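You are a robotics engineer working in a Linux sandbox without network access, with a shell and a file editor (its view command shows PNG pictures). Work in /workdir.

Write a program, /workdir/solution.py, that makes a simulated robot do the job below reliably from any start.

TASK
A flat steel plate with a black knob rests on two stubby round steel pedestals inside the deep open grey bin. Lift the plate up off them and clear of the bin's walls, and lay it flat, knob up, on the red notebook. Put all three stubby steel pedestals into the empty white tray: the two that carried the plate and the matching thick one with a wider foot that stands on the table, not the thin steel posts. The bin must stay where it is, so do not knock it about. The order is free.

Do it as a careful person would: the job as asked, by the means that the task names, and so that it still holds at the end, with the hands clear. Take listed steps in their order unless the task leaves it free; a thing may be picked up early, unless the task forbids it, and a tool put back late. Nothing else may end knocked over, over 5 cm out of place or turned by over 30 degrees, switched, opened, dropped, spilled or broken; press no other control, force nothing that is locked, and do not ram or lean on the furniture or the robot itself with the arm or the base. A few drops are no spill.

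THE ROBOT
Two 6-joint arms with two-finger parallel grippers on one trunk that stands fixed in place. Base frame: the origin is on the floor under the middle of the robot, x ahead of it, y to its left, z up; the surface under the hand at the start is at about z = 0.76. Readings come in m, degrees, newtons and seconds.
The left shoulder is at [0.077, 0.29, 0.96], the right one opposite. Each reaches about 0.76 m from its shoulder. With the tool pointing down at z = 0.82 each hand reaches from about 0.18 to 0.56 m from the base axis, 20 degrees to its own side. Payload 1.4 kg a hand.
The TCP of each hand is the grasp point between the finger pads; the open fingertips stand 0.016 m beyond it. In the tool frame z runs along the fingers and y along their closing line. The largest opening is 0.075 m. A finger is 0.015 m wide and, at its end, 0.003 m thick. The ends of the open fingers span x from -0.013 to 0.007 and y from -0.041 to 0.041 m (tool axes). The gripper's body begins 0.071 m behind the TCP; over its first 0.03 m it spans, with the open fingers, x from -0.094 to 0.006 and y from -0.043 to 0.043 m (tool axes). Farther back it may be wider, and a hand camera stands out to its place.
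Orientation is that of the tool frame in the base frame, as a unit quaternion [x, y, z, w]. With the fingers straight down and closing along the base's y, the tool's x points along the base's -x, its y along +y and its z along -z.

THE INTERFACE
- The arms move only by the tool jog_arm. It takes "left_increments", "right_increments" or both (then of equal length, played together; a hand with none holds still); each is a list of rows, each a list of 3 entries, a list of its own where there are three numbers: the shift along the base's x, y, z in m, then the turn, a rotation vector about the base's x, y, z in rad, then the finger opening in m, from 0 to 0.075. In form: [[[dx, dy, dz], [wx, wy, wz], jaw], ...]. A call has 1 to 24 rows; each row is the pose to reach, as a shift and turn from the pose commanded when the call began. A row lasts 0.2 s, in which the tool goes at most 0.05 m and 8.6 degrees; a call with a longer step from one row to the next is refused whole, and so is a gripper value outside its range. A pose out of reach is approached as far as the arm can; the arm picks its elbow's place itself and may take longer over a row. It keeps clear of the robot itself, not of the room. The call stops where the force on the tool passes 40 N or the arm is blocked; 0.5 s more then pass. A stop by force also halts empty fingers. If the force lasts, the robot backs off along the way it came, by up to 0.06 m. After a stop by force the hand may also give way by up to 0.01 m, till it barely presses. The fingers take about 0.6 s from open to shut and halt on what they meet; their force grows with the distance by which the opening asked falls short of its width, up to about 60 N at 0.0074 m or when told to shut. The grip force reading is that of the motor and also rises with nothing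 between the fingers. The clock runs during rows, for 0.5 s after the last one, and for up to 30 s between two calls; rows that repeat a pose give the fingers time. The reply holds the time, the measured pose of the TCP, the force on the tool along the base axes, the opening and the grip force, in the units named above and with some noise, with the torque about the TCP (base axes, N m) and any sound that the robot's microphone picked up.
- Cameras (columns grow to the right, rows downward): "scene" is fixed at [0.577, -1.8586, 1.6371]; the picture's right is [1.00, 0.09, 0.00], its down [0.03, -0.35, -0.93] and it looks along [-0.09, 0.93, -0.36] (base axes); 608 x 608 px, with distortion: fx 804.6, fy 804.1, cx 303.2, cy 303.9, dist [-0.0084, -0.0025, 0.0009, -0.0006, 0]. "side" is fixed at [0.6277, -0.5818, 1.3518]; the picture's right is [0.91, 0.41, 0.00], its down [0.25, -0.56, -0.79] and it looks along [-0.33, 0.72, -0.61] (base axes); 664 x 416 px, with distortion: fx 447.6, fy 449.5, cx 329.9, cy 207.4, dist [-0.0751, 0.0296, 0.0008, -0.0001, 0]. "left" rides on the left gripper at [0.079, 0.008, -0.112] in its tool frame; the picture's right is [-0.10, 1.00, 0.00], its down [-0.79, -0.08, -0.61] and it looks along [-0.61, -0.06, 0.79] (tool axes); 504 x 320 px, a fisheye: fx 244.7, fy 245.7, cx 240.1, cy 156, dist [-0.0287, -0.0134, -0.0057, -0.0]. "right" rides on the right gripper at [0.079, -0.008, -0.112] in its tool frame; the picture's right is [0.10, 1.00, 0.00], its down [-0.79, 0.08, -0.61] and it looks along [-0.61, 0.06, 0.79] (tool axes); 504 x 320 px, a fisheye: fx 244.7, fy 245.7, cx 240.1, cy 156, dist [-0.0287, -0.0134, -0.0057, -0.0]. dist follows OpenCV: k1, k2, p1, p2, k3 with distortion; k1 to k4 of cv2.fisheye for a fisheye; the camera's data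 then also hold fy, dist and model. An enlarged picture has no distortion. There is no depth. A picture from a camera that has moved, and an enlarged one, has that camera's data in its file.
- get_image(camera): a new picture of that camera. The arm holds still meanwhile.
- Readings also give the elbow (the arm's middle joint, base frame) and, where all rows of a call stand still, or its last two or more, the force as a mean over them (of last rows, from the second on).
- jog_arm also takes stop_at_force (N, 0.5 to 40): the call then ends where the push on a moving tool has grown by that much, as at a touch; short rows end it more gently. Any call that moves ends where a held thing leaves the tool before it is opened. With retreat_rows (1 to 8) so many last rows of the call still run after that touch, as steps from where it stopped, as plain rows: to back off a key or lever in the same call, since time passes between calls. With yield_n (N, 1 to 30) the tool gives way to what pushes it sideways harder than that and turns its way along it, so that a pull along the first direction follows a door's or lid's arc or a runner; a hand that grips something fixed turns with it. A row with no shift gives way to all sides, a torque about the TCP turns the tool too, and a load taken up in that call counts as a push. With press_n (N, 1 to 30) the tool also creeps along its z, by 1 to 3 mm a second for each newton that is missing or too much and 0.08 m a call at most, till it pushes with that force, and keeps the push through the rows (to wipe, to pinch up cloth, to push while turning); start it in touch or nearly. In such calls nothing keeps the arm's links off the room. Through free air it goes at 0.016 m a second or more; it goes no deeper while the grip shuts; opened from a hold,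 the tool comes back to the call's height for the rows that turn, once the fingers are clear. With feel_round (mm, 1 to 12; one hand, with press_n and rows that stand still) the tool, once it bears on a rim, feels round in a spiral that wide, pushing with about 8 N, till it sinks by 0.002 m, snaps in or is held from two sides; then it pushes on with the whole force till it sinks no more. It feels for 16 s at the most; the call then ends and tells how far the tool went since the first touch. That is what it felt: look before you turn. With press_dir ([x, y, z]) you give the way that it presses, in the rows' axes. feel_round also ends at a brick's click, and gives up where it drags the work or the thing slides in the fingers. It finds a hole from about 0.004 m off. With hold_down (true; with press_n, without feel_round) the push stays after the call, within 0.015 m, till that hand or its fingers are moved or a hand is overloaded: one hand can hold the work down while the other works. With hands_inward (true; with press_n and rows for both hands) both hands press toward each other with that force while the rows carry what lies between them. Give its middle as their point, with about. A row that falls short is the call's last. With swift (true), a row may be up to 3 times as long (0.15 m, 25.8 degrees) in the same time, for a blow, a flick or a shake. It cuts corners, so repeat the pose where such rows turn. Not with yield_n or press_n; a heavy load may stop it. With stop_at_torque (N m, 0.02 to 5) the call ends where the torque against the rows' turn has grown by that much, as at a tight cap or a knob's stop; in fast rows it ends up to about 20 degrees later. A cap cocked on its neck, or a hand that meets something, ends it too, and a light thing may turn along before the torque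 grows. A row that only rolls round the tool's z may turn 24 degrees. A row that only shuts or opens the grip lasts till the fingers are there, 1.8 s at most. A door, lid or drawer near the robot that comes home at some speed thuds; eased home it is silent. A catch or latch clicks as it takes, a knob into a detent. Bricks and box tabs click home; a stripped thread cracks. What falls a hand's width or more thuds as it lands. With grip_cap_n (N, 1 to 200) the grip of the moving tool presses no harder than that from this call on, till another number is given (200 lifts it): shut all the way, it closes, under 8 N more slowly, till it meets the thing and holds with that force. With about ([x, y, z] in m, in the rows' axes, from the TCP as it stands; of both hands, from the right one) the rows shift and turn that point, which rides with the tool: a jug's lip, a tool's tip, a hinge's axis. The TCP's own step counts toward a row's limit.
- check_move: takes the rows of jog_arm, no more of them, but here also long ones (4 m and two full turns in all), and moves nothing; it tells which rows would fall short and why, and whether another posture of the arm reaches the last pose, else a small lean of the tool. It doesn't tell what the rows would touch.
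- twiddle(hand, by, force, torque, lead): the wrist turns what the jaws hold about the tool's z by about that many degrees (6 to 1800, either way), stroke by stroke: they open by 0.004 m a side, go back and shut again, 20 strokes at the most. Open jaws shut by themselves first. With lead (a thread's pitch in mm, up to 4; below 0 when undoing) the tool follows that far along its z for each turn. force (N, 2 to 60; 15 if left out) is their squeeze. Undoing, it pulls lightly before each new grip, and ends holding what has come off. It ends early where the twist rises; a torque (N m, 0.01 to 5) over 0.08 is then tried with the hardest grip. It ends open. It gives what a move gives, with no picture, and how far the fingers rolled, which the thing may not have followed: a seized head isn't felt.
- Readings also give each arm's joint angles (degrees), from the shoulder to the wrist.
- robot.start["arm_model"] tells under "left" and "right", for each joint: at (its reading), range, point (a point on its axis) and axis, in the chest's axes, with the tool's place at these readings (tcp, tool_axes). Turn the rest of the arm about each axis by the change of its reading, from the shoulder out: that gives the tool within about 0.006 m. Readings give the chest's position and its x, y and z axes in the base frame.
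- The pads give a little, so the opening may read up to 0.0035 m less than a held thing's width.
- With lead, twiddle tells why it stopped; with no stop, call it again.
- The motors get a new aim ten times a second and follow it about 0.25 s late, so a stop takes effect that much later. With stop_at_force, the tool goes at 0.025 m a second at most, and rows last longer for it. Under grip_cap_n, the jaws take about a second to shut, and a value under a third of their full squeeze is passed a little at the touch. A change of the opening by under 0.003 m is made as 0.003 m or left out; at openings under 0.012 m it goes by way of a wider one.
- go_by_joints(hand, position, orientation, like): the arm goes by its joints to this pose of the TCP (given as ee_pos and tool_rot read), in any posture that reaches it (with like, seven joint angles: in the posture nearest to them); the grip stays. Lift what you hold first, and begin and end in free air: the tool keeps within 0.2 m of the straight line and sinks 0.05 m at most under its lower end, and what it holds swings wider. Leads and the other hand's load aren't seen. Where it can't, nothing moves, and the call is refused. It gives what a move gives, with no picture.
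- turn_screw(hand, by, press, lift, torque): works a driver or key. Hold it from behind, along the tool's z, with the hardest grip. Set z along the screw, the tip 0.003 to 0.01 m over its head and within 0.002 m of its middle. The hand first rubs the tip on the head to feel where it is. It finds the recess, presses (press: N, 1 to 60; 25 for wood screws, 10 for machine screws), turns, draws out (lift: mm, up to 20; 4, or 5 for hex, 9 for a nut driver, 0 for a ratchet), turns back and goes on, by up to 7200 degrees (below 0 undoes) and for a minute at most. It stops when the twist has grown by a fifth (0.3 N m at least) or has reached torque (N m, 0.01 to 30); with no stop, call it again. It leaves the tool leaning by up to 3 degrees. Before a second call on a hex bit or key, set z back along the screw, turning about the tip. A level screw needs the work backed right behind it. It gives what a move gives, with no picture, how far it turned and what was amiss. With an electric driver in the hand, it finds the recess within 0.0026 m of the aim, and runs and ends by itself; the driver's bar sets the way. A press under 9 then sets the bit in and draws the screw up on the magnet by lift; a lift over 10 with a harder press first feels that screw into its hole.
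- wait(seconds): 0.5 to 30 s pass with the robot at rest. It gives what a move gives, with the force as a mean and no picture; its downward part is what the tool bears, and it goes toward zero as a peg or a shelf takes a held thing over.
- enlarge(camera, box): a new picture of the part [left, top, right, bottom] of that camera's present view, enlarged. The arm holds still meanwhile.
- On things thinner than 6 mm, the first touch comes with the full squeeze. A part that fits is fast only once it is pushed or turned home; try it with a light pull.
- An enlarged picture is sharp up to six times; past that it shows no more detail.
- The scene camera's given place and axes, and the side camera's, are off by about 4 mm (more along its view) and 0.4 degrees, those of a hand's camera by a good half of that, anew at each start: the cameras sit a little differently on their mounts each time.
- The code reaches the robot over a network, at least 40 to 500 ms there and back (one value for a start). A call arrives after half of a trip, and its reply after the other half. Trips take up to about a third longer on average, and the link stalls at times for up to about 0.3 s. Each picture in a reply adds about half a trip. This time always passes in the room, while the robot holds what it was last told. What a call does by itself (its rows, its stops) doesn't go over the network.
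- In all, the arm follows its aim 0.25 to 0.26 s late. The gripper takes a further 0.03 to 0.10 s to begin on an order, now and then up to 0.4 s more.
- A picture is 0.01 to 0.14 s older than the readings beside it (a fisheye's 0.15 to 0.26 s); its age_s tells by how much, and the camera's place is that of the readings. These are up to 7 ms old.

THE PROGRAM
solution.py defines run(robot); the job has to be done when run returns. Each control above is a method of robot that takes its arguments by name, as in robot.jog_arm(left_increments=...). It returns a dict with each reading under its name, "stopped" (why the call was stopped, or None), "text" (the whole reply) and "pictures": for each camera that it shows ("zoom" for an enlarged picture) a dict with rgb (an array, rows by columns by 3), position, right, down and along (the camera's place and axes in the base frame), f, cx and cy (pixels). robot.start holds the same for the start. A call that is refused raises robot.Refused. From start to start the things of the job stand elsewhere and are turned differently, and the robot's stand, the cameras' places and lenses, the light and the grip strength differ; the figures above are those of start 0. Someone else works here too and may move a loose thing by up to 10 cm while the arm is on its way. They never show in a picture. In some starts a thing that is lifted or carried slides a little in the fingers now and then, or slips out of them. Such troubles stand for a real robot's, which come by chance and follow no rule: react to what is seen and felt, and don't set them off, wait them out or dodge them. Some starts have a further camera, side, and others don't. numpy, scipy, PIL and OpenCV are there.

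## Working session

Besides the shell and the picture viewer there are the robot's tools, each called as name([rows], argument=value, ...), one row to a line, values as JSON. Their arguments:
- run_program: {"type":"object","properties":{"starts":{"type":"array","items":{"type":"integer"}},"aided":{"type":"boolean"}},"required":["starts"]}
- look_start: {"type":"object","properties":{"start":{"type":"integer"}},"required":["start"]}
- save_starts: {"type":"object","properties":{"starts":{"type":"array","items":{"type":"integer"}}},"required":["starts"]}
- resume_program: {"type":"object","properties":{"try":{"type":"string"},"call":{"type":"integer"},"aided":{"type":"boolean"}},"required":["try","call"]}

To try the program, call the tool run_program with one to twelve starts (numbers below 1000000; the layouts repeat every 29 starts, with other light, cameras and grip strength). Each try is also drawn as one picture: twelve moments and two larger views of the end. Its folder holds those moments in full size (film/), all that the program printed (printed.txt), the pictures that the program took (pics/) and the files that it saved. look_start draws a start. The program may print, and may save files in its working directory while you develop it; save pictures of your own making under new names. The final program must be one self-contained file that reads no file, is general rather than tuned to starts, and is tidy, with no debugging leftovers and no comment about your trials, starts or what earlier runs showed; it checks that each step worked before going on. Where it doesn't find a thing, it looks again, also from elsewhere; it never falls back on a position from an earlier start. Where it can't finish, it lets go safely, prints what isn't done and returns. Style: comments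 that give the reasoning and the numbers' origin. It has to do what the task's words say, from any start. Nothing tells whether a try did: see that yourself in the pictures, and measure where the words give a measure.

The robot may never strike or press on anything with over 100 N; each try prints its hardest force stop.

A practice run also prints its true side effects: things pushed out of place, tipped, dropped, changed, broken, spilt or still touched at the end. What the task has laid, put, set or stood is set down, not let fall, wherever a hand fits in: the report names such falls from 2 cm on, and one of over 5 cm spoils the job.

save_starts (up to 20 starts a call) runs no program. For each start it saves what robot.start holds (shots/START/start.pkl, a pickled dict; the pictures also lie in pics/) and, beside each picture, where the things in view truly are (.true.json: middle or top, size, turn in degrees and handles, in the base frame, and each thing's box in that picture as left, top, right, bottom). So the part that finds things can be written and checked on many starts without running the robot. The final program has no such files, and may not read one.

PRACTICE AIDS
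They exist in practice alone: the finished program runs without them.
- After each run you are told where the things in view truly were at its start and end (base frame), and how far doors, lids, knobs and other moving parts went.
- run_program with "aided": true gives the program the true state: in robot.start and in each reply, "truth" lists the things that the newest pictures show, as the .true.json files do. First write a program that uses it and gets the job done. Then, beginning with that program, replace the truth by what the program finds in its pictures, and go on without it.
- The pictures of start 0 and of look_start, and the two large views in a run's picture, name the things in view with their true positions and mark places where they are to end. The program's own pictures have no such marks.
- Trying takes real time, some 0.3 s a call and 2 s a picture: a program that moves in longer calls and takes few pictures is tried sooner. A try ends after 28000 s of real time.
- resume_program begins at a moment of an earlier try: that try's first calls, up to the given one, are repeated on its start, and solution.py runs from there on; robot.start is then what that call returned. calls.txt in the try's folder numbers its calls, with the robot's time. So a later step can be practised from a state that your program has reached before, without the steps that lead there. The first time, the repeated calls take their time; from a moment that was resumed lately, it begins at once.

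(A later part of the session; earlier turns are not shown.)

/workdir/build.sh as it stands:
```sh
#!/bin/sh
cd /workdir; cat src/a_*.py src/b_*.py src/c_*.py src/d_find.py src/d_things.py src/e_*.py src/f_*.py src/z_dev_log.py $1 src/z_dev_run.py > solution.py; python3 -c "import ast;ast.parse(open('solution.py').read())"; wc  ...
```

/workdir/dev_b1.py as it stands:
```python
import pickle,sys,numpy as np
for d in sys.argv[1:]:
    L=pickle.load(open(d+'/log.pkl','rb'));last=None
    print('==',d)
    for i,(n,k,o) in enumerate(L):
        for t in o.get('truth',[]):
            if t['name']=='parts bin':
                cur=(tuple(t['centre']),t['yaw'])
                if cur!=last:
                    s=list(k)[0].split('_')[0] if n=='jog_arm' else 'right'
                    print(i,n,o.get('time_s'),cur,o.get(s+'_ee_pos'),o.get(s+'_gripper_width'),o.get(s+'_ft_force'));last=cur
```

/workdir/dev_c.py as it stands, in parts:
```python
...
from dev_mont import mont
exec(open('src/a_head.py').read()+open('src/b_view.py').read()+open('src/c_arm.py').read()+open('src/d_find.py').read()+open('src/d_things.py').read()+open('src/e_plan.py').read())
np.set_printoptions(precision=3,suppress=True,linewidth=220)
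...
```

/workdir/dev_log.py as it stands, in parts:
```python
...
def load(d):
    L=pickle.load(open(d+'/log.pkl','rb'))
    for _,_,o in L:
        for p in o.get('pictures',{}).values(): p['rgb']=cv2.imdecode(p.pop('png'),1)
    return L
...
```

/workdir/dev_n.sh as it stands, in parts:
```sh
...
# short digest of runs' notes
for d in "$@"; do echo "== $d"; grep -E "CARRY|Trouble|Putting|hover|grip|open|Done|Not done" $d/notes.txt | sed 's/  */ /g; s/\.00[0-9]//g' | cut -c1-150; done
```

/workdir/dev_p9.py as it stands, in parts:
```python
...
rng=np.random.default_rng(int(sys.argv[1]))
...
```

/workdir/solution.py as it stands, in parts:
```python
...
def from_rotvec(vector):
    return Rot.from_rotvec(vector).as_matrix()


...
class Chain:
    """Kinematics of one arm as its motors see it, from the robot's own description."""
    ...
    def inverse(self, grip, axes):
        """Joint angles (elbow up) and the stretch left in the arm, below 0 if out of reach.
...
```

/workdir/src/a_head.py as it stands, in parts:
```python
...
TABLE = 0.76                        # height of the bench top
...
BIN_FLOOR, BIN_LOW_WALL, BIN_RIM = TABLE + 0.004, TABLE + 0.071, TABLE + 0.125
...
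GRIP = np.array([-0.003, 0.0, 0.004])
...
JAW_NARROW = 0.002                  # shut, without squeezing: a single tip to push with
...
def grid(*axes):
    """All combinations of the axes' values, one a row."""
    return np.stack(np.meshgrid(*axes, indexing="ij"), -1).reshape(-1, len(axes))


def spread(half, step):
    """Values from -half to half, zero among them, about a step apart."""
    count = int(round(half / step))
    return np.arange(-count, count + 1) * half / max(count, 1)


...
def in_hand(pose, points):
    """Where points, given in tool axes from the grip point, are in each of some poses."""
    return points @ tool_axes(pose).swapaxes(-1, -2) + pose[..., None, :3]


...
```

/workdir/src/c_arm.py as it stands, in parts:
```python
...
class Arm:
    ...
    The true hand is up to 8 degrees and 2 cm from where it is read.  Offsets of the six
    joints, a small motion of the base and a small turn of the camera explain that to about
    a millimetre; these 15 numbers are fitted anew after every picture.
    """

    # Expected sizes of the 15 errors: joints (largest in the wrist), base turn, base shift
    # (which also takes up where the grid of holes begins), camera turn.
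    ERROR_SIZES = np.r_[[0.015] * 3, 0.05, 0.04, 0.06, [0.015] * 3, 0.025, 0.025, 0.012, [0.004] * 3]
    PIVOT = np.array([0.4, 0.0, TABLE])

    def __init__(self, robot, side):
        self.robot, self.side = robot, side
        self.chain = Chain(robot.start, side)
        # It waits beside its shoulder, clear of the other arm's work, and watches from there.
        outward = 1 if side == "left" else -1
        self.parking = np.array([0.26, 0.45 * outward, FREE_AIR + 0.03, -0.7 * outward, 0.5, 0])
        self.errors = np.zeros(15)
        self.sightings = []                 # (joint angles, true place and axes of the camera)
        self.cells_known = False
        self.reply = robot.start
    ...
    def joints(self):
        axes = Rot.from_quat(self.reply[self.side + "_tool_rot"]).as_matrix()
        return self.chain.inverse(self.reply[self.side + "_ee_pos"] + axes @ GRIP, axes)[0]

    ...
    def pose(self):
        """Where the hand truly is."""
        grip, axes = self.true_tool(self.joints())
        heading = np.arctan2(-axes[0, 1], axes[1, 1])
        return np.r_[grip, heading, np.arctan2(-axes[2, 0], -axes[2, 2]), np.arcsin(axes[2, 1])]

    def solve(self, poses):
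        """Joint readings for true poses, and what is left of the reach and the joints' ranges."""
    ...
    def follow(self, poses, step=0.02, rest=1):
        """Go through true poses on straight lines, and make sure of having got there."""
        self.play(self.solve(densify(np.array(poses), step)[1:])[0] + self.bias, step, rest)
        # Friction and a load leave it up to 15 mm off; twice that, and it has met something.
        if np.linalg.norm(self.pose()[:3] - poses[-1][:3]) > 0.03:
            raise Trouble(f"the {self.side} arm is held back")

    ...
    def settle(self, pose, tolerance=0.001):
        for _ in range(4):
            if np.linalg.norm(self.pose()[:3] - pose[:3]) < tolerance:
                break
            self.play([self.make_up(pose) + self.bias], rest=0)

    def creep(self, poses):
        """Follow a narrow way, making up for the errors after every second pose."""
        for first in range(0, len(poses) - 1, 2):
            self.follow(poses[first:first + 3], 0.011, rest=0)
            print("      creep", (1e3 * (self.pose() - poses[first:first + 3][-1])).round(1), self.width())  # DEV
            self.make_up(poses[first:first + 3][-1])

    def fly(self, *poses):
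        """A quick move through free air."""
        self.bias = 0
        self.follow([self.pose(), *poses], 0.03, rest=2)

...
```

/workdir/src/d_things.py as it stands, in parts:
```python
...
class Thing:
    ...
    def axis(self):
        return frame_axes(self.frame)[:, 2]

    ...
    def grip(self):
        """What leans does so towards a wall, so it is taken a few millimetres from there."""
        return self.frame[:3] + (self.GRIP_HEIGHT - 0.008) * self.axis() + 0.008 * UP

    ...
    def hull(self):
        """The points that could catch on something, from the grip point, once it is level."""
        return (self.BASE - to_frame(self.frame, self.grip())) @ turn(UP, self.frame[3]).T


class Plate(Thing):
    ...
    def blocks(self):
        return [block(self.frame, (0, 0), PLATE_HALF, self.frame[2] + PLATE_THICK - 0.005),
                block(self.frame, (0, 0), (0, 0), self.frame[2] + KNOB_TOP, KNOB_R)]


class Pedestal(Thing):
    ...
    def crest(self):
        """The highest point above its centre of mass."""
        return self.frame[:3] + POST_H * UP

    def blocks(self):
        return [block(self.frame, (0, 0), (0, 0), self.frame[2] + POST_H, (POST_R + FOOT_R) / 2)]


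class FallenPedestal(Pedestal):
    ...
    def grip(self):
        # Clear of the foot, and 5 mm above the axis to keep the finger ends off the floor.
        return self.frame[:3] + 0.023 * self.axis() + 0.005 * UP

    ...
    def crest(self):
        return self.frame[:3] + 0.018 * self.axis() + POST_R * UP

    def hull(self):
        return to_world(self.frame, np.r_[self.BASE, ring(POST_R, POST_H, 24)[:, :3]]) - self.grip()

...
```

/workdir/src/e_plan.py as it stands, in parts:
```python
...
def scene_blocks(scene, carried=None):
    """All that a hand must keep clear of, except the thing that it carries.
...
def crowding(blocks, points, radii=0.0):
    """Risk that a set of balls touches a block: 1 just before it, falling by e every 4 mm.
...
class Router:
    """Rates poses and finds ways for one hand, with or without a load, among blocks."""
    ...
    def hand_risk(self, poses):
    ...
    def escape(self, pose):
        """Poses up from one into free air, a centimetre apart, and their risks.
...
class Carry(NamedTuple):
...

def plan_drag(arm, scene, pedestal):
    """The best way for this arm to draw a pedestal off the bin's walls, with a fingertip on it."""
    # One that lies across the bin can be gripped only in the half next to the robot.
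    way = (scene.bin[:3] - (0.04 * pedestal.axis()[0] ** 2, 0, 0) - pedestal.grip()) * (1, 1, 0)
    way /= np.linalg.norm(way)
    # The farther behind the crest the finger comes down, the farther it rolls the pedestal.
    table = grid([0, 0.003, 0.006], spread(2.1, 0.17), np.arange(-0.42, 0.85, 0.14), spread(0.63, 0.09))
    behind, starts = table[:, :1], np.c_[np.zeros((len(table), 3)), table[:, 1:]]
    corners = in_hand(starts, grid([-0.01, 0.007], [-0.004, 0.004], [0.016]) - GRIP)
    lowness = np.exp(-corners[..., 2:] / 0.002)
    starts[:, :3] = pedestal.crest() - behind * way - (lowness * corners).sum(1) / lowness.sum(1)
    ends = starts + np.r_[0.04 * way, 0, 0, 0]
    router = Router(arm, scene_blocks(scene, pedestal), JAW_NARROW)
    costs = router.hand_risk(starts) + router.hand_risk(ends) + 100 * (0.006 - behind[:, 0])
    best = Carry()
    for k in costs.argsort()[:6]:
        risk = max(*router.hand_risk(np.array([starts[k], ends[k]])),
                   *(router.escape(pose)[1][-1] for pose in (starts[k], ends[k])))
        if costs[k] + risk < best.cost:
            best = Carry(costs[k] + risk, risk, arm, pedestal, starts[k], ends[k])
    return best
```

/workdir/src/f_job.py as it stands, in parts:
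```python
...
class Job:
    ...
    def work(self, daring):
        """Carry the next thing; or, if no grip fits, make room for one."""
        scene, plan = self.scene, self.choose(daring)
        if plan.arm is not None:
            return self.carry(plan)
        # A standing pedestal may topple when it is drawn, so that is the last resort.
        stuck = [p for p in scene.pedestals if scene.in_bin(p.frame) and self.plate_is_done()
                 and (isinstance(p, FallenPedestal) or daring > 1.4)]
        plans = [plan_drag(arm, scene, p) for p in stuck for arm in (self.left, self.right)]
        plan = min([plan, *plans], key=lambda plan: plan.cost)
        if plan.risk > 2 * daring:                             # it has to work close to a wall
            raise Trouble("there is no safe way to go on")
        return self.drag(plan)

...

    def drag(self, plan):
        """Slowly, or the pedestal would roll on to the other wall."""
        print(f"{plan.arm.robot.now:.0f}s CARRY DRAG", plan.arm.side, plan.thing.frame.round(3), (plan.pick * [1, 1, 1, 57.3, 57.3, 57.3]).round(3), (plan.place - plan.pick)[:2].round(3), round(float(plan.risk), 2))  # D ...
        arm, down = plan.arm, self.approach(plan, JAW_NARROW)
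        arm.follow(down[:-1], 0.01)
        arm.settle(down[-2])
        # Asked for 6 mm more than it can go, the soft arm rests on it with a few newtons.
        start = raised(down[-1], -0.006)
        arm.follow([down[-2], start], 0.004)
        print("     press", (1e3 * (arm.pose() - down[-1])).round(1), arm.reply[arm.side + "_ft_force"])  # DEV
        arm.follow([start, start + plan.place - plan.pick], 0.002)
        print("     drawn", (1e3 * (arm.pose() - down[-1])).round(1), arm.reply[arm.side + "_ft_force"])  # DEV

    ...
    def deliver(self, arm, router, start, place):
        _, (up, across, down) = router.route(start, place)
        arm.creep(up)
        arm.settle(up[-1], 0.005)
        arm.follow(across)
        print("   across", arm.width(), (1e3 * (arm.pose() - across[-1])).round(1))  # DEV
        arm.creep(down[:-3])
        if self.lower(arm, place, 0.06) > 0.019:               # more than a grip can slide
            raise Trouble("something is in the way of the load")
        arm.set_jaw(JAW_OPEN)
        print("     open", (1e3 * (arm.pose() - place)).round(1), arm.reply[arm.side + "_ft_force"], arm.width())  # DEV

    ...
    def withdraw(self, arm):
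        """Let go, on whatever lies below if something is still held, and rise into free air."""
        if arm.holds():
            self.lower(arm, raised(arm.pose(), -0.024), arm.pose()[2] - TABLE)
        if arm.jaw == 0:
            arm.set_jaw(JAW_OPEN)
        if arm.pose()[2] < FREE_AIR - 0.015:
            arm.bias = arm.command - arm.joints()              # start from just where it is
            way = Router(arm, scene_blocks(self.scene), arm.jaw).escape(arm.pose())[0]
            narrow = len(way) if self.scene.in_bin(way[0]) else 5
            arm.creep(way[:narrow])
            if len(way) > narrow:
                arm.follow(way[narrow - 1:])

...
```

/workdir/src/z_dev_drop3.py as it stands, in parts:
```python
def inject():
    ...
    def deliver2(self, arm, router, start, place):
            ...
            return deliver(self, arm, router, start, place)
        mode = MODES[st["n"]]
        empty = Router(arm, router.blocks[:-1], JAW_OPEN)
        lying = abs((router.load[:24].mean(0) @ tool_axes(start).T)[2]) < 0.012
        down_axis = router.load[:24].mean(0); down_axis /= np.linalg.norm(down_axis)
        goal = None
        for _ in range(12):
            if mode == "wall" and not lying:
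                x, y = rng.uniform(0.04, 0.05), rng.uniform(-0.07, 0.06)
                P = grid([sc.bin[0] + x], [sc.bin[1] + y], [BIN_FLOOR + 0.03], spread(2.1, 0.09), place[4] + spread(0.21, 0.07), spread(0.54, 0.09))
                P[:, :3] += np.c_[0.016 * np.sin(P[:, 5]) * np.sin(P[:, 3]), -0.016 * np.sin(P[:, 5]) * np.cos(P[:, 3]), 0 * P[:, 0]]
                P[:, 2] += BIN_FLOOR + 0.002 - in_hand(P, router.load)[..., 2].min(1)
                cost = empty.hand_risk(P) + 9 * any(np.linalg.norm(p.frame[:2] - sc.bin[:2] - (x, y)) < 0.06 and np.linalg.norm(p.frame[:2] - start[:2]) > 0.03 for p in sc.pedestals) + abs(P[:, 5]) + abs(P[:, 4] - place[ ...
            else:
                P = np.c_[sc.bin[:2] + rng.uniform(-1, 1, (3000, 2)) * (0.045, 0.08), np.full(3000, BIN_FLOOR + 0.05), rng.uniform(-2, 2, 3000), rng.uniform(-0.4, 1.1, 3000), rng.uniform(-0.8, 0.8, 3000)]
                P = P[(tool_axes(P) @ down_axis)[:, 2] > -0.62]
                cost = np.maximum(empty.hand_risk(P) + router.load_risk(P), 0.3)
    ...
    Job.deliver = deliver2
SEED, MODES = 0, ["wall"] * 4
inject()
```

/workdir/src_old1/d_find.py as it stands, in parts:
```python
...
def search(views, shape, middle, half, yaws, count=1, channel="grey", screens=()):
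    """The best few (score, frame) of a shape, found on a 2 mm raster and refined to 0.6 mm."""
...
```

```bash
cd /workdir && export OMP_NUM_THREADS=1 OPENBLAS_NUM_THREADS=1; python3 dev_b1.py runs/020_start7 runs/020_start19 runs/020_start11; for s in 7 19 11; do echo == $s; grep -E "CARRY|Trouble|Putting|INJECTED|grip|press|drawn|Done|Not done" runs/020_start$s/notes.txt | sed 's/  */ /g; s/\.00[0-9] / /g' | cut -c1-130 | tail -n +5; done
```

```text
== runs/020_start7
0 start 0.0 ((0.5, -0.15, 0.822), 0.0) [0.351, -0.1792, 0.9597] 0.0749 [0.7, -0.4, 0.3]
399 jog_arm 723.5 ((0.501, -0.15, 0.822), 0.0) [0.5415, -0.0738, 0.8154] 0.0406 [0.2, 0.7, 3.0]
694 jog_arm 1338.8 ((0.501, -0.149, 0.822), 0.0) [0.5108, -0.1271, 0.8113] 0.0029 [4.3, 1.4, 5.0]
984 jog_arm 1993.2 ((0.501, -0.15, 0.822), 0.0) [0.5005, -0.0819, 0.8117] 0.0023 [3.5, 1.9, -0.2]
== runs/020_start19
0 start 0.0 ((0.55, -0.15, 0.822), 0.0) [0.2601, -0.4687, 0.9959] 0.075 [-0.5, 0.1, -0.2]
== runs/020_start11
0 start 0.0 ((0.5, -0.2, 0.822), 0.0) [0.243, -0.4892, 0.9579] 0.0751 [-0.1, -0.3, 0.8]
578 jog_arm 975.4 ((0.501, -0.2, 0.822), 0.0) [0.5272, -0.2365, 0.7974] 0.0235 [-0.3, -1.7, 2.0]
== 7
250s CARRY right Pedestal [ 0.487 -0.136 0.792 90 24 0. ] [ 0.499 0.063 0.793 20 28 0. ] 0.03
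 grip 0.0242 57.0 [-0.4 -0.7 -1. 2.6 -4.9 0.6]
INJECTED wall [ 0.038 0.02 0.797 1.461 0.489 -0.27 ]
345s CARRY right Pedestal [ 0.487 -0.187 0.793 90 24 0. ] [ 0.499 0.063 0.793 20 28 0. ] 0.03
 grip 0.0242 57.6 [ 0.3 -0.2 -0.6 -0.6 -2.8 1. ]
463s CARRY left Pedestal [ 0.385 0.029 0.789 20 8 -5.157] [ 0.455 0.063 0.793 0. 12 0. ] 0.05
 grip 0.0242 57.0 [-1.8 0.2 -4.6 4.7 -4.4 7.2]
569s CARRY right Pedestal [ 0.522 -0.117 0.795 85 20 -15.471] [ 0.375 0.075 0.788 40 20 0. ] 0.18
 grip 0.0239 56.9 [-0. -2.3 -5.5 5. -7.5 10.5]
INJECTED wall [ 0.04 0.056 0.798 -1.552 0.139 0.36 ]
684s CARRY right Pedestal [ 0.529 -0.079 0.795 -90 0. 20.628] [ 0.375 0.025 0.788 80 0. 0. ] 0.57
 grip 0.0237 57.4 [ -1.6 -3.2 -6.5 3.2 2.3 -16.4]
738s Trouble: the right arm stopped in row 1 (right hand): the held thing left the tool; the commanded pose is now the measured on
788s CARRY DRAG right [ 0.516 -0.134 0.775 0. -0.194 -1.623] [ 0.504 -0.132 0.799 -90.248 0. -5.157] [-0.04 -0.006] 0.5
 press [ 3.3 0.8 8.2 1. -3.8 3.3] [2.7, 0.1, 6.0]
 drawn [-16. -1.4 3.5 -14.8 -24.1 64.8] [6.3, 1.4, 4.3]
889s CARRY DRAG right [ 0.515 -0.131 0.78 0. -0.164 -1.658] [ 0.503 -0.129 0.803 -90.248 0. -5.157] [-0.039 -0.008] 0.35
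 press [ 2.8 1.7 4.4 2. -4.6 7.8] [8.7, 1.6, 5.2]
 drawn [-24.2 -3.7 -1. -7.2 -19. 44.1] [7.0, 1.2, 1.7]
991s CARRY DRAG right [ 0.513 -0.131 0.78 0. -0.154 -1.658] [ 0.501 -0.129 0.803 -90.248 0. -5.157] [-0.039 -0.009] 0.23
 press [ 0.7 1. 0.5 1.4 -5.7 9. ] [-6.4, -1.8, 4.2]
 drawn [-23.8 -3.8 -1.4 -2. -27.9 52.2] [6.4, 1.6, 4.2]
1086s CARRY DRAG right [ 0.511 -0.131 0.78 0. -0.166 -1.647] [ 0.499 -0.129 0.803 -90.248 0. -5.157] [-0.039 -0.009] 0.2
 press [ 2.3 1.5 4.1 -3.4 -8.2 14.5] [5.0, 1.6, 4.9]
 drawn [-25.1 -4.6 -1.3 -8.5 -21.5 46.6] [5.5, 1.3, 2.4]
1188s CARRY DRAG right [ 0.509 -0.13 0.78 0. -0.142 -1.659] [ 0.498 -0.129 0.803 -90.248 0. -5.157] [-0.039 -0.01 ] 0.26
 press [ 2.2 0.5 5.3 2.5 -4.7 10.4] [5.9, 0.7, 2.1]
 drawn [-35.2 -8.8 -1.1 -0.1 -9. 20.1] [4.9, 1.8, -0.3]
1289s CARRY DRAG right [ 0.506 -0.13 0.78 0. -0.144 -1.64 ] [ 0.495 -0.128 0.803 -90.248 0. -10.314] [-0.039 -0.011] 0.32
 press [ 3.6 1.2 4.9 2.3 -3.8 11.6] [4.3, 1.4, 5.0]
 drawn [-24.6 -6. -0.6 -0.5 -21.7 47.9] [5.1, 1.1, 2.1]
1396s CARRY DRAG right [ 0.505 -0.13 0.78 0. -0.14 -1.654] [ 0.494 -0.128 0.803 -90.248 0. -10.314] [-0.038 -0.011] 0.23
 press [ 1.6 -0.5 2. 1. -1.2 6.8] [2.6, 0.7, 3.9]
 drawn [-26. -7.9 -0.7 -0.2 -18. 44.5] [5.2, 1.4, 1.2]
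1504s CARRY DRAG right [ 0.503 -0.129 0.78 0. -0.115 -1.648] [ 0.492 -0.128 0.803 -90.248 0. -10.314] [-0.038 -0.012] 0.14
 press [ 3. 0.6 4.6 -2.9 -4.5 10.7] [3.6, 1.5, 5.4]
 drawn [-25.4 -7.5 -0.9 -2.9 -21.3 39.9] [5.6, 2.3, 1.0]
1613s CARRY DRAG right [ 0.501 -0.129 0.78 0. -0.109 -1.64 ] [ 0.489 -0.127 0.803 -90.248 0. -10.314] [-0.038 -0.013] 0.19
 press [ 1. 0.4 2.3 -1.1 -7.5 2.3] [5.9, 1.8, 2.0]
 drawn [-30.8 -10.5 -0.6 -7.4 -16.4 21.8] [5.9, 0.8, 0.9]
1719s CARRY DRAG right [ 0.498 -0.129 0.78 0. -0.105 -1.642] [ 0.486 -0.12 0.805 100.275 16.044 10.314] [-0.037 -0.014] 0.25
 press [ 1.8 0.9 2. 4.2 1.1 -0.3] [2.6, 0.7, 3.8]
 drawn [-28.3 -11.8 -3.5 9.9 8.6 -27.3] [5.6, 1.3, 3.2]
1824s CARRY right FallenPedestal [ 0.474 -0.127 0.783 0. 12 0. ] [ 0.375 0.05 0.781 20 8 0. ] 0.59
 grip 0.0237 57.1 [ 1.3 0. -1. 2.1 4.3 -3.4]
INJECTED wall [ 0 0.073 0.814 -1.499 0.104 0.06 ]
1940s CARRY DRAG right [ 0.494 -0.078 0.78 0. -1.645 -0.106] [ 0.493 -0.053 0.805 -90.248 -24.066 5.157] [-0 -0.04 ] 0.03
 press [ 1.5 0.8 -1.7 -1. -0.7 3.8] [-0.5, 0.5, 2.8]
 drawn [ -1.3 -26.7 -1.3 5.5 -51.7 6.3] [3.5, 1.9, -0.2]
2045s CARRY right FallenPedestal [ 0.492 -0.074 0.783 -85 0. 0. ] [ 0.375 0.025 0.779 85 0. 0. ] 0.32
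 grip 0.0237 57.1 [ 1.2 1.2 -1.2 -2.8 -4.8 2.4]
2102s Trouble: the right arm stopped in row 3 (right hand): the held thing left the tool; the commanded pose is now the measured o
2152s CARRY DRAG right [ 0.503 -0.096 0.779 0. 0.996 1.359] [ 0.522 -0.105 0.802 -90.248 0. 10.314] [-0.036 -0.017] 0.12
 press [ 3.3 1.6 1.4 -3.7 -3.3 11.4] [0.8, 0.2, 2.5]
 drawn [-19.8 -11.8 1.9 -15.7 -16.6 55.2] [5.2, 1.8, 1.3]
2256s CARRY DRAG right [ 0.485 -0.101 0.78 0. 0.772 1.469] [ 0.506 -0.108 0.803 -90.248 0. 0. ] [-0.035 -0.019] 0.12
 press [ 3.1 2.2 -0.4 3.1 -14.9 13.3] [4.3, 2.2, 4.4]
 drawn [-15.7 -12.6 -0.4 -11.1 -35.1 66.4] [4.8, 0.9, 3.2]
2358s CARRY DRAG right [ 0.463 -0.114 0.78 0. 0.54 1.567] [ 0.486 -0.118 0.803 -90.248 0. -10.314] [-0.036 -0.018] 0.25
 press [ 0.2 0.1 -0.3 -1.2 0.4 -0.4] [6.1, 1.4, 3.1]
 drawn [-20.7 -9. -0.8 -5.8 -28.5 51.1] [6.1, 2.0, 3.6]
2468s CARRY right FallenPedestal [ 0.458 -0.127 0.783 -10 8 0. ] [ 0.375 0.05 0.779 25 8 0. ] 0.19
 grip 0.0237 57.3 [ 0.7 0.5 0.2 -1.5 1.7 -2.4]
2596s CARRY left FallenPedestal [ 0.378 0.053 0.779 25 24 0. ] [ 0.543 0.053 0.785 -10 28 0. ] 0.38
 grip 0.0237 57.1 [ 0. 0.7 -1.4 -1.6 1.5 5. ]
Done: the plate lies on the notebook and three pedestals are in the tray.
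== 19
274s CARRY right Pedestal [ 0.537 -0.136 0.792 85 32 0. ] [ 0.548 0.063 0.793 20 36 0. ] 0.07
 grip 0.0239 57.8 [-0.4 -0.2 -2.8 -0.8 6.1 -1.4]
INJECTED wall [ 0.042 0 0.798 1.37 0.418 -0.45 ]
372s CARRY right Pedestal [ 0.537 -0.186 0.793 85 32 0. ] [ 0.548 0.063 0.793 20 36 0. ] 0.03
 grip 0.0 35.4 [ 1.2 -0.2 -0.1 1.3 1.2 -0.6]
402s Trouble: the fingers missed the pedestal.
460s CARRY right Pedestal [ 0.515 -0.11 0.794 0. 16 0. ] [ 0.505 0.053 0.794 15 24 0. ] 0.07
 grip 0.0239 57.7 [ 0.5 -0. 0. 0.1 2.8 -0.2]
574s CARRY left Pedestal [ 0.406 0.023 0.788 -40 32 0. ] [ 0.593 0.073 0.792 0. 32 0. ] 0.05
 grip 0.0239 57.9 [ 0.6 -0.6 -0.6 -0.7 2.9 0.1]
693s CARRY right Pedestal [ 0.579 -0.142 0.795 85 12 -25.785] [ 0.425 0.05 0.788 35 12 0. ] 0.6
 grip 0.0236 57.7 [ -3.1 -4. -10.3 7.1 -11.7 24.3]
Putting it back, as the right arm is held back
825s CARRY right Pedestal [ 0.579 -0.135 0.795 85 12 -20.628] [ 0.425 0.05 0.788 35 12 0. ] 0.58
 grip 0.0236 58.2 [ 2. -1.9 -11.2 3.6 -3.8 10.9]
INJECTED wall [ 0.04 -0 0.798 1.461 0.209 -0.45 ]
938s Trouble: there is no safe way to go on.
1000s CARRY right Pedestal [ 0.578 -0.139 0.796 90 0. -30.942] [ 0.425 0.025 0.789 85 4. 0. ] 0.52
 grip 0.0236 57.9 [-0.1 -2. -0.8 7.7 -7. -0.4]
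INJECTED wall [ 0.04 -0.017 0.798 1.552 0.07 -0.36 ]
1122s CARRY right Pedestal [ 0.578 -0.15 0.795 80 32 -15.471] [ 0.549 0.073 0.793 20 36 0. ] 0.36
 grip 0.0236 57.5 [ 1.4 -0.8 -7.7 -1.7 -0.5 0.6]
Done: the plate lies on the notebook and three pedestals are in the tray.
== 11
208s CARRY right Pedestal [ 0.512 -0.186 0.792 90 24 0. ] [ 0.523 0.014 0.792 20 24 0. ] 0.03
 grip 0.024 60.1 [-0.5 0.5 -2.1 -1.4 2.2 3.5]
INJECTED wall [ 0.039 0.036 0.798 1.643 0.419 -0.45 ]
293s CARRY right Pedestal [ 0.512 -0.237 0.792 85 24 0. ] [ 0.524 0.014 0.792 20 24 0. ] 0.03
 grip 0.024 60.7 [ 0.6 1.1 -0.1 -0.6 2.9 2. ]
INJECTED wall [ 0.041 -0.038 0.798 1.37 0.419 -0.54 ]
381s CARRY right Pedestal [ 0.397 -0.022 0.789 40 24 0. ] [ 0.523 0.014 0.792 20 24 0. ] 0.03
 grip 0.0235 59.8 [-0.8 0.1 -1.9 -1.3 -4. -2.4]
477s CARRY right Pedestal [ 0.551 -0.152 0.795 -95 -8 20.628] [ 0.4 0. 0.789 10 -4. 0. ] 0.38
512s Trouble: the pedestal is no longer there.
551s CARRY right Pedestal [ 0.521 -0.101 0.793 -90 0. 5.157] [0.48 0 0.794 5. 8 0. ] 0.53
585s Trouble: the pedestal is no longer there.
620s CARRY right Pedestal [ 0.523 -0.103 0.794 90 48 0. ] [ 0.568 0.013 0.793 -5. 44 0. ] 0.31
 grip 0.0238 60.5 [-0.1 0.4 0.8 2.2 3.8 -1.8]
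INJECTED wall [ 0.038 0.061 0.797 1.278 0.908 -0.18 ]
717s CARRY right Pedestal [ 0.55 -0.125 0.795 -90 0. 20.628] [ 0.4 0. 0.788 30 0. 0. ] 0.22
 grip 0.0238 59.5 [ 2.4 -0. -6.8 3. -2. -6.5]
INJECTED wall [ 0.036 0.037 0.798 -1.643 0. 0.36 ]
821s CARRY right Pedestal [ 0.546 -0.15 0.796 -90 8 15.471] [ 0.48 0 0.793 10 12 0. ] 0.22
 grip 0.0235 59.2 [ 1.7 -0.4 -8.3 2. 2.2 -6.1]
937s CARRY right Pedestal [ 0.552 -0.224 0.796 75 32 -25.785] [ 0.567 0.014 0.792 0. 32 0. ] 0.48
 grip 0.0235 60.1 [ 0.7 -0.8 -0.1 1.1 -0.2 6.1]
Done: the plate lies on the notebook and three pedestals are in the tray.
```

```bash
cd /workdir && python3 - <<'E'
import glob,re,numpy as np
first=[];later=[]
for f in sorted(glob.glob('runs/01[2-9]_*/notes.txt')+glob.glob('runs/020_*/notes.txt')):
    prev='';kind=''
    for l in open(f):
        if 'CARRY' in l: kind=l.split()[3]
        if 'creep' in l:
            v=np.array(re.search(r'\[(.*)\]',l).group(1).split(),float)
            (first if prev.strip().startswith('grip') else later).append((np.linalg.norm(v[:3]),*v[:3],kind,f))
        prev=l
for n,a in(('first',first),('later',later)):
    x=np.array([t[:4] for t in a]);print(n,len(x),np.percentile(x[:,0],[10,50,90,99,100]).round(1), 'horiz',np.percentile(np.hypot(x[:,1],x[:,2]),[50,90,99,100]).round(1))
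    for t in sorted(a)[-6:]:print('  ',t)
E
```

```text
first 198 [13.1 19.1 22.7 27.4 28.7] horiz [ 8.5 11.4 13.2 14.1]
   (np.float64(26.374419424889716), np.float64(-8.0), np.float64(-5.6), np.float64(-24.5), 'Pedestal', 'runs/020_start19/notes.txt')
   (np.float64(26.56708489842271), np.float64(-12.1), np.float64(-4.6), np.float64(-23.2), 'Pedestal', 'runs/020_start11/notes.txt')
   (np.float64(27.145717894356746), np.float64(-12.4), np.float64(-6.7), np.float64(-23.2), 'Pedestal', 'runs/019_start4/notes.txt')
   (np.float64(27.420065645435642), np.float64(-10.8), np.float64(-3.9), np.float64(-24.9), 'Pedestal', 'runs/019_start7/notes.txt')
   (np.float64(27.48253991173305), np.float64(-10.0), np.float64(-4.5), np.float64(-25.2), 'Pedestal', 'runs/019_start19/notes.txt')
   (np.float64(28.678563422877374), np.float64(-11.5), np.float64(-3.0), np.float64(-26.1), 'Pedestal', 'runs/020_start19/notes.txt')
later 2594 [ 0.9  2.7 12.3 20.6 29.6] horiz [ 1.3  4.3 10.9 23.1]
   (np.float64(26.041697333315277), np.float64(-18.2), np.float64(-5.8), np.float64(-17.7), 'right', 'runs/020_start7/notes.txt')
   (np.float64(26.251285682800376), np.float64(-10.6), np.float64(10.9), np.float64(-21.4), 'Plate', 'runs/016_start28/notes.txt')
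   (np.float64(26.773867856549977), np.float64(-17.6), np.float64(-6.2), np.float64(-19.2), 'right', 'runs/020_start7/notes.txt')
   (np.float64(28.387497247908275), np.float64(-21.2), np.float64(-6.0), np.float64(-17.9), 'right', 'runs/020_start7/notes.txt')
   (np.float64(29.437051482782714), np.float64(-22.9), np.float64(-3.3), np.float64(-18.2), 'right', 'runs/020_start7/notes.txt')
   (np.float64(29.601858049791403), np.float64(13.3), np.float64(7.7), np.float64(25.3), 'Pedestal', 'runs/019_start19/notes.txt')
```

```bash
cd /workdir && export OMP_NUM_THREADS=1 OPENBLAS_NUM_THREADS=1; cat dev_log.py; cat > dev_k1.py <<'E'
# joint lag (command - reading) against the joint's direction of motion
import sys,glob,pickle,numpy as np
import solution as S
from scipy.spatial.transform import Rotation as Rot
np.set_printoptions(suppress=True,precision=1,linewidth=200)
for d in sys.argv[1:]:
    L=pickle.load(open(d+'/log.pkl','rb'));st=L[0][2]
    for side in('left','right'):
        ch=S.Chain(st,side)
        def J(o):
            a=Rot.from_quat(o[side+'_tool_rot']).as_matrix();return ch.inverse(o[side+'_ee_pos']+a@S.GRIP,a)[0]
        p=np.array(st[side+'_ee_pos']);A=Rot.from_quat(st[side+'_tool_rot']).as_matrix();rows=[];last=J(st)
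        for n,k,o in L[1:]:
            if n!='jog_arm' or side+'_increments' not in k: continue
            r=k[side+'_increments'][-1];p=p+r[0];A=S.from_rotvec(r[1])@A
            if o['stopped']: p=np.array(o[side+'_ee_pos']);A=Rot.from_quat(o[side+'_tool_rot']).as_matrix();last=J(o);continue
            q=J(o);c=ch.inverse(p+A@S.GRIP,A)[0]
            if len(k[side+'_increments'])<=5: rows.append(np.r_[c-q,q-last,r[2]==0])
            last=q
        R=np.array(rows)
        out=[]
        for j in range(6):
            for ld in (0,1):
                m=R[:,12]==ld
                up,dn=R[m&(R[:,6+j]>0.01),j],R[m&(R[:,6+j]<-0.01),j]
                out.append('%5.1f/%5.1f'%(1e3*np.median(up) if len(up) else np.nan,1e3*np.median(dn) if len(dn) else np.nan))
        print(d[-12:],side[0],' | '.join(a+' '+b for a,b in zip(out[::2],out[1::2])))
E
python3 dev_k1.py runs/020_start7 runs/020_start19 runs/020_start11 runs/019_start4 runs/018_start2 2>&1 | grep -v Warn
```

```text
import pickle,cv2,numpy as np,glob
def load(d):
    L=pickle.load(open(d+'/log.pkl','rb'))
    for _,_,o in L:
        for p in o.get('pictures',{}).values(): p['rgb']=cv2.imdecode(p.pop('png'),1)
    return L
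def source(parts='abcdefg'):
    return ''.join(open(f).read() for f in sorted(glob.glob('src/*.py')) if f[4] in parts)
s/020_start7 l   nan/  nan   nan/ -6.8 |   9.7/-16.6   4.3/-29.2 |  11.2/ -5.2  23.7/ -0.6 |  -1.8/ -9.8  -7.9/-13.9 |   nan/  nan   0.1/-15.0 |   nan/  nan   nan/ -4.3
s/020_start7 r   2.9/  nan   3.0/ -2.6 |  12.7/-15.8   5.0/-21.5 |   6.1/ -6.4  -1.9/-13.3 |   2.9/ -2.2   0.8/-14.3 |   5.1/ -6.0   4.5/ -1.2 |   1.1/ -5.4   1.7/ -6.3
/020_start19 l   nan/  nan   nan/  nan |  12.7/-14.4  11.0/-19.8 |   5.8/ -8.7  -4.1/-22.1 |   1.6/ -7.4  -3.2/-10.3 |   6.6/ -2.1   nan/ -8.6 |   nan/  nan   nan/  nan
/020_start19 r   0.6/ -5.9   3.0/ -5.5 |  10.7/-19.2   0.9/-28.6 |   6.6/ -7.4   3.5/-10.4 |   7.4/ -4.5  -4.3/-23.0 |   9.1/ -6.0   2.3/ -1.3 |   7.4/ -5.5   3.7/ -8.0
/020_start11 l   nan/  nan   nan/  nan |  16.1/-12.5   7.0/-26.6 |   0.7/-10.7  -2.4/ -3.0 |   3.3/ -1.9  -7.9/ -8.0 |   nan/ -3.4   3.3/  nan |   nan/  nan   nan/  nan
/020_start11 r   5.0/ -0.4   2.2/ -1.8 |  14.0/-11.0   8.1/-21.5 |   2.4/-14.2  -6.5/-16.4 |   7.5/ -3.0  -3.1/-14.3 |   6.3/-10.3   2.9/ -2.2 |   5.3/ -5.7   3.2/  nan
s/019_start4 l   nan/-22.5   nan/  nan |  15.2/-19.3   2.3/-24.6 |  -5.0/-17.9  -2.3/-35.6 |   7.4/  5.1  27.4/-13.6 |   nan/-32.0 -11.6/-21.1 |   nan/-21.4 -11.1/  nan
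s/019_start4 r   1.1/  nan   4.0/ -3.5 |  13.1/-13.5   5.4/-23.1 |   4.1/-11.5  -3.0/-16.4 |   6.7/ -1.4  -4.6/-16.9 |   3.7/ -4.5   4.3/ -6.8 |  10.8/ -1.9   2.4/ -6.9
s/018_start2 l   8.1/ -6.3  -0.4/ -7.7 |  13.5/-13.3   5.0/ -8.3 |  -3.7/-15.3 -10.3/-31.8 |   5.0/ -2.9  12.3/ -7.8 |   nan/-20.7   4.4/ -9.6 |   nan/ -4.8   2.7/-10.8
s/018_start2 r   0.5/ -2.7   1.7/ -1.2 |  12.9/-13.3   6.3/-18.3 |   2.3/-13.2  -1.3/-17.8 |   7.4/ -1.0   5.6/ -6.1 |   3.9/ -7.8  11.8/ -4.0 |   1.5/ -8.2   0.9/ -0.7
```

```bash
cd /workdir && python3 - <<'E'
p='src/e_plan.py';s=open(p).read()
a=s.index("def plan_drag(")
s=s[:a]+'''def plan_shift(arm, scene, pedestal):
    """The best way for this arm to move a pedestal 4 cm off the bin's walls with a fingertip."""
    # One that lies across the bin can be gripped only in the half next to the robot.
    way = (scene.bin[:3] - (0.04 * pedestal.axis()[0] ** 2, 0, 0) - pedestal.grip()) * (1, 1, 0)
    way /= np.linalg.norm(way)
    # Best, the tip comes down 14 mm behind it and pushes.  Else it comes down on top and rolls
    # it along: the farther behind the crest, the farther.
    behind = np.r_[pedestal.grip()[:2], BIN_FLOOR + 0.018] + way * ((pedestal.hull() @ way).min() - 0.014)
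    tips = np.r_[[behind], pedestal.crest() - np.outer([0.006, 0.003, 0], way)]
    table = grid(range(4), spread(2.1, 0.17), np.arange(-0.42, 0.85, 0.14), spread(0.63, 0.09))
    rank, starts = table[:, 0].astype(int), np.c_[np.zeros((len(table), 3)), table[:, 1:]]
    corners = in_hand(starts, grid([-0.01, 0.007], [-0.004, 0.004], [0.016]) - GRIP)
    lowness = np.exp(-corners[..., 2:] / 0.002)                # the lowest corners are the tip
    starts[:, :3] = tips[rank] - (lowness * corners).sum(1) / lowness.sum(1)
    ends = starts + np.r_[0.04 * way, 0, 0, 0]
    router = Router(arm, scene_blocks(scene, pedestal), JAW_NARROW)
    costs = (router.hand_risk(starts) + router.hand_risk(ends) + np.array([0, 0.8, 1.1, 1.4])[rank]
             + (rank == 0) * crowding(pedestal.blocks(), in_hand(starts, router.hand[:, :3])))
    best = Carry()
    for k in costs.argsort()[:6]:
        risk = max(*router.hand_risk(np.array([starts[k], ends[k]])),
                   *(router.escape(pose)[1][-1] for pose in (starts[k], ends[k])))
        if costs[k] + risk < best.cost:
            best = Carry(costs[k] + risk, risk, arm, pedestal, starts[k], ends[k])
    return best
'''
open(p,'w').write(s)
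p='src/f_job.py';s=open(p).read()
s=s.replace('plan_drag(','plan_shift(').replace('self.drag(plan)','self.shift(plan)').replace('def drag(','def shift(')
s=s.replace('''        arm.creep(up)
        arm.settle(up[-1], 0.005)''','''        arm.rise(up)
        arm.settle(up[-1], 0.005)''')
s=s.replace('''            arm.bias = arm.command - arm.joints()              # start from just where it is
''','').replace('arm.creep(way[:narrow])','arm.rise(way[:narrow])')
open(p,'w').write(s)
p='src/c_arm.py';s=open(p).read()
old='''    def fly(self, *poses):'''
new='''    def rise(self, poses):
        """Creep up from a standstill.

        The joints have to turn back for that.  Left to break loose one by one, they would
        draw the hand a centimetre aside; so each gets its friction's worth at once.
        """
        first, second = self.solve(poses[:2])[0]
        self.bias = self.FRICTION * np.tanh((second - first) / 0.004)
        self.creep(poses)

'''+old
s=s.replace(old,new)
old='''    PIVOT = np.array([0.4, 0.0, TABLE])
'''
new='''    PIVOT = np.array([0.4, 0.0, TABLE])
    # How far each joint's reading stays behind its command in slow moves.
    FRICTION = np.array([0.003, 0.014, 0.007, 0.005, 0.005, 0.005])
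'''
s=s.replace(old,new)
old='''        # Friction and a load leave it up to 15 mm off; twice that, and it has met something.
        if np.linalg.norm(self.pose()[:3] - poses[-1][:3]) > 0.03:'''
new='''        # Friction and a load leave it up to 2 cm off; twice that, and it has met something.
        if np.linalg.norm(self.pose()[:3] - poses[-1][:3]) > 0.04:'''
assert old in s
s=s.replace(old,new)
open(p,'w').write(s)
for f in ('src/z_dev_drop2.py','src/z_dev_drop3.py'):
    s=open(f).read().replace('arm.creep(up)','arm.rise(up)');open(f,'w').write(s)
s=open('src/z_dev_drop3.py').read().replace('rng.uniform(0.04, 0.05), rng.uniform(-0.07, 0.06)','rng.choice([-1, 1]) * rng.uniform(0.035, 0.048), rng.uniform(-0.08, 0.08)').replace('["wall"] * 4','["wall", "wall", "topple", "topple", "topple", "topple"]')
open('src/z_dev_drop3.py','w').write(s)
E
./build.sh src/z_dev_drop3.py; cat dev_p11.py
```

```text
1594 solution.py
"""share of fallen pedestals at the walls that can be dragged"""
exec(open('dev_p9.py').read().split('for n in range')[0])
for n in range(int(sys.argv[2])):
    B,s=reps[rng.integers(9)];J=job_of(s);sc=J.scene;sc.plate=Plate(sc.book+[0,0,.013,0,0,0])
    th,yaw=fallen(sc,True);sc.pedestals=[th];t=time.time()
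    best=min((plan_drag(a,sc,th) for a in (J.left,J.right)),key=lambda c:c.cost)
    rel=(th.grip()-sc.bin[:3])[:2]
    if best.arm is None: P(B,rel,'yaw%4.0f'%yaw,'----');continue
    P(B,rel,'yaw%4.0f'%yaw,best.arm.side[0],np.degrees(best.pick[3:]).round(),'risk %.2f cost %.2f'%(best.risk,best.cost),'%.0fs'%(time.time()-t),flush=True)
```

```bash
cd /workdir && export OMP_NUM_THREADS=1 OPENBLAS_NUM_THREADS=1; python3 - <<'E'
p='src/c_arm.py';s=open(p).read()
s=s.replace('''        first, second = self.solve(poses[:2])[0]
        self.bias = self.FRICTION * np.tanh((second - first) / 0.004)''','''        q = self.solve(poses[:2])[0]
        self.bias = self.FRICTION * np.tanh((q[-1] - q[0]) / 0.004)''')
open(p,'w').write(s)
E
./build.sh src/z_dev_drop3.py; sed -i "s/plan_drag/plan_shift/; s/'risk %.2f cost/'z%.3f'%best.pick[2],'risk %.2f cost/" dev_p11.py; head -20 dev_p9.py | grep -n argv; python3 dev_p11.py 1 24
```

```text
1594 solution.py
3:rng=np.random.default_rng(int(sys.argv[1]))
15:for n in range(int(sys.argv[2])):
(0.5, -0.15) [0.052 0.081] yaw 342 r [-90.  -8.  26.] z0.803 risk 0.12 cost 1.08 4s
(0.55, -0.15) [-0.046  0.005] yaw 298 r [0. 8. 0.] z0.803 risk 0.95 cost 3.65 4s
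(0.55, -0.15) [0.044 0.052] yaw 194 r [-90.  -8.  26.] z0.803 risk 0.09 cost 1.06 3s
(0.45, -0.15) [-0.043 -0.049] yaw  48 r [90.  8. 21.] z0.803 risk 0.06 cost 0.98 4s
(0.45, -0.2) [-0.004  0.096] yaw 101 r [-90.  -8.   0.] z0.803 risk 0.36 cost 1.75 4s
(0.45, -0.2) [-0.026  0.092] yaw 195 r [-10.   8.  31.] z0.803 risk 0.39 cost 1.66 5s
(0.5, -0.2) [0.051 0.054] yaw  42 r [-90.  -8.  26.] z0.803 risk 0.08 cost 1.02 4s
(0.55, -0.2) [ 0.053 -0.005] yaw  14 r [ 90.   0. -21.] z0.803 risk 0.15 cost 1.19 4s
(0.5, -0.15) [0.013 0.085] yaw 307 r [-90.  -8.   0.] z0.803 risk 0.51 cost 1.74 5s
(0.5, -0.1) [0.021 0.096] yaw 184 r [ 90.  48. -10.] z0.806 risk 0.57 cost 2.92 5s
(0.45, -0.2) [0.055 0.051] yaw 283 r [-100.  -24.   21.] z0.804 risk 0.23 cost 1.28 4s
(0.5, -0.15) [-0.044  0.063] yaw 308 r [ 0.  0. 21.] z0.803 risk 0.12 cost 1.09 5s
(0.5, -0.1) [ 0.019 -0.096] yaw   3 r [90.  0. -5.] z0.803 risk 0.28 cost 1.69 5s
(0.55, -0.1) [ 0.017 -0.087] yaw  77 r [ 90.   0. -10.] z0.803 risk 0.19 cost 1.19 4s
(0.55, -0.1) [-0.054 -0.013] yaw 174 r [ 0.  8. 15.] z0.803 risk 0.81 cost 3.07 4s
(0.55, -0.1) [ 0.038 -0.094] yaw 242 r [ 90.   0. -21.] z0.803 risk 0.12 cost 1.05 4s
(0.45, -0.2) [0.03  0.097] yaw  88 r [-90.  -8.  21.] z0.803 risk 0.42 cost 1.89 6s
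(0.45, -0.1) [-0.046 -0.027] yaw 297 r [100.  32.  15.] z0.806 risk 0.40 cost 1.75 6s
(0.45, -0.2) [ 0.053 -0.084] yaw  64 r [ 90.   0. -26.] z0.803 risk 0.21 cost 1.23 5s
(0.5, -0.15) [ 0.017 -0.086] yaw  38 r [90.  0. -5.] z0.803 risk 0.11 cost 1.03 5s
(0.5, -0.15) [0.03  0.095] yaw 155 r [-90.  -8.  15.] z0.803 risk 0.36 cost 2.11 5s
(0.45, -0.1) [-0.053  0.091] yaw 196 r [ 0.  0. 31.] z0.802 risk 0.17 cost 1.17 6s
(0.45, -0.15) [-0.018 -0.088] yaw  26 r [90.  0. 15.] z0.803 risk 0.16 cost 1.13 6s
(0.55, -0.2) [-0.051  0.034] yaw 135 r [0. 8. 0.] z0.803 risk 0.88 cost 2.70 5s
```

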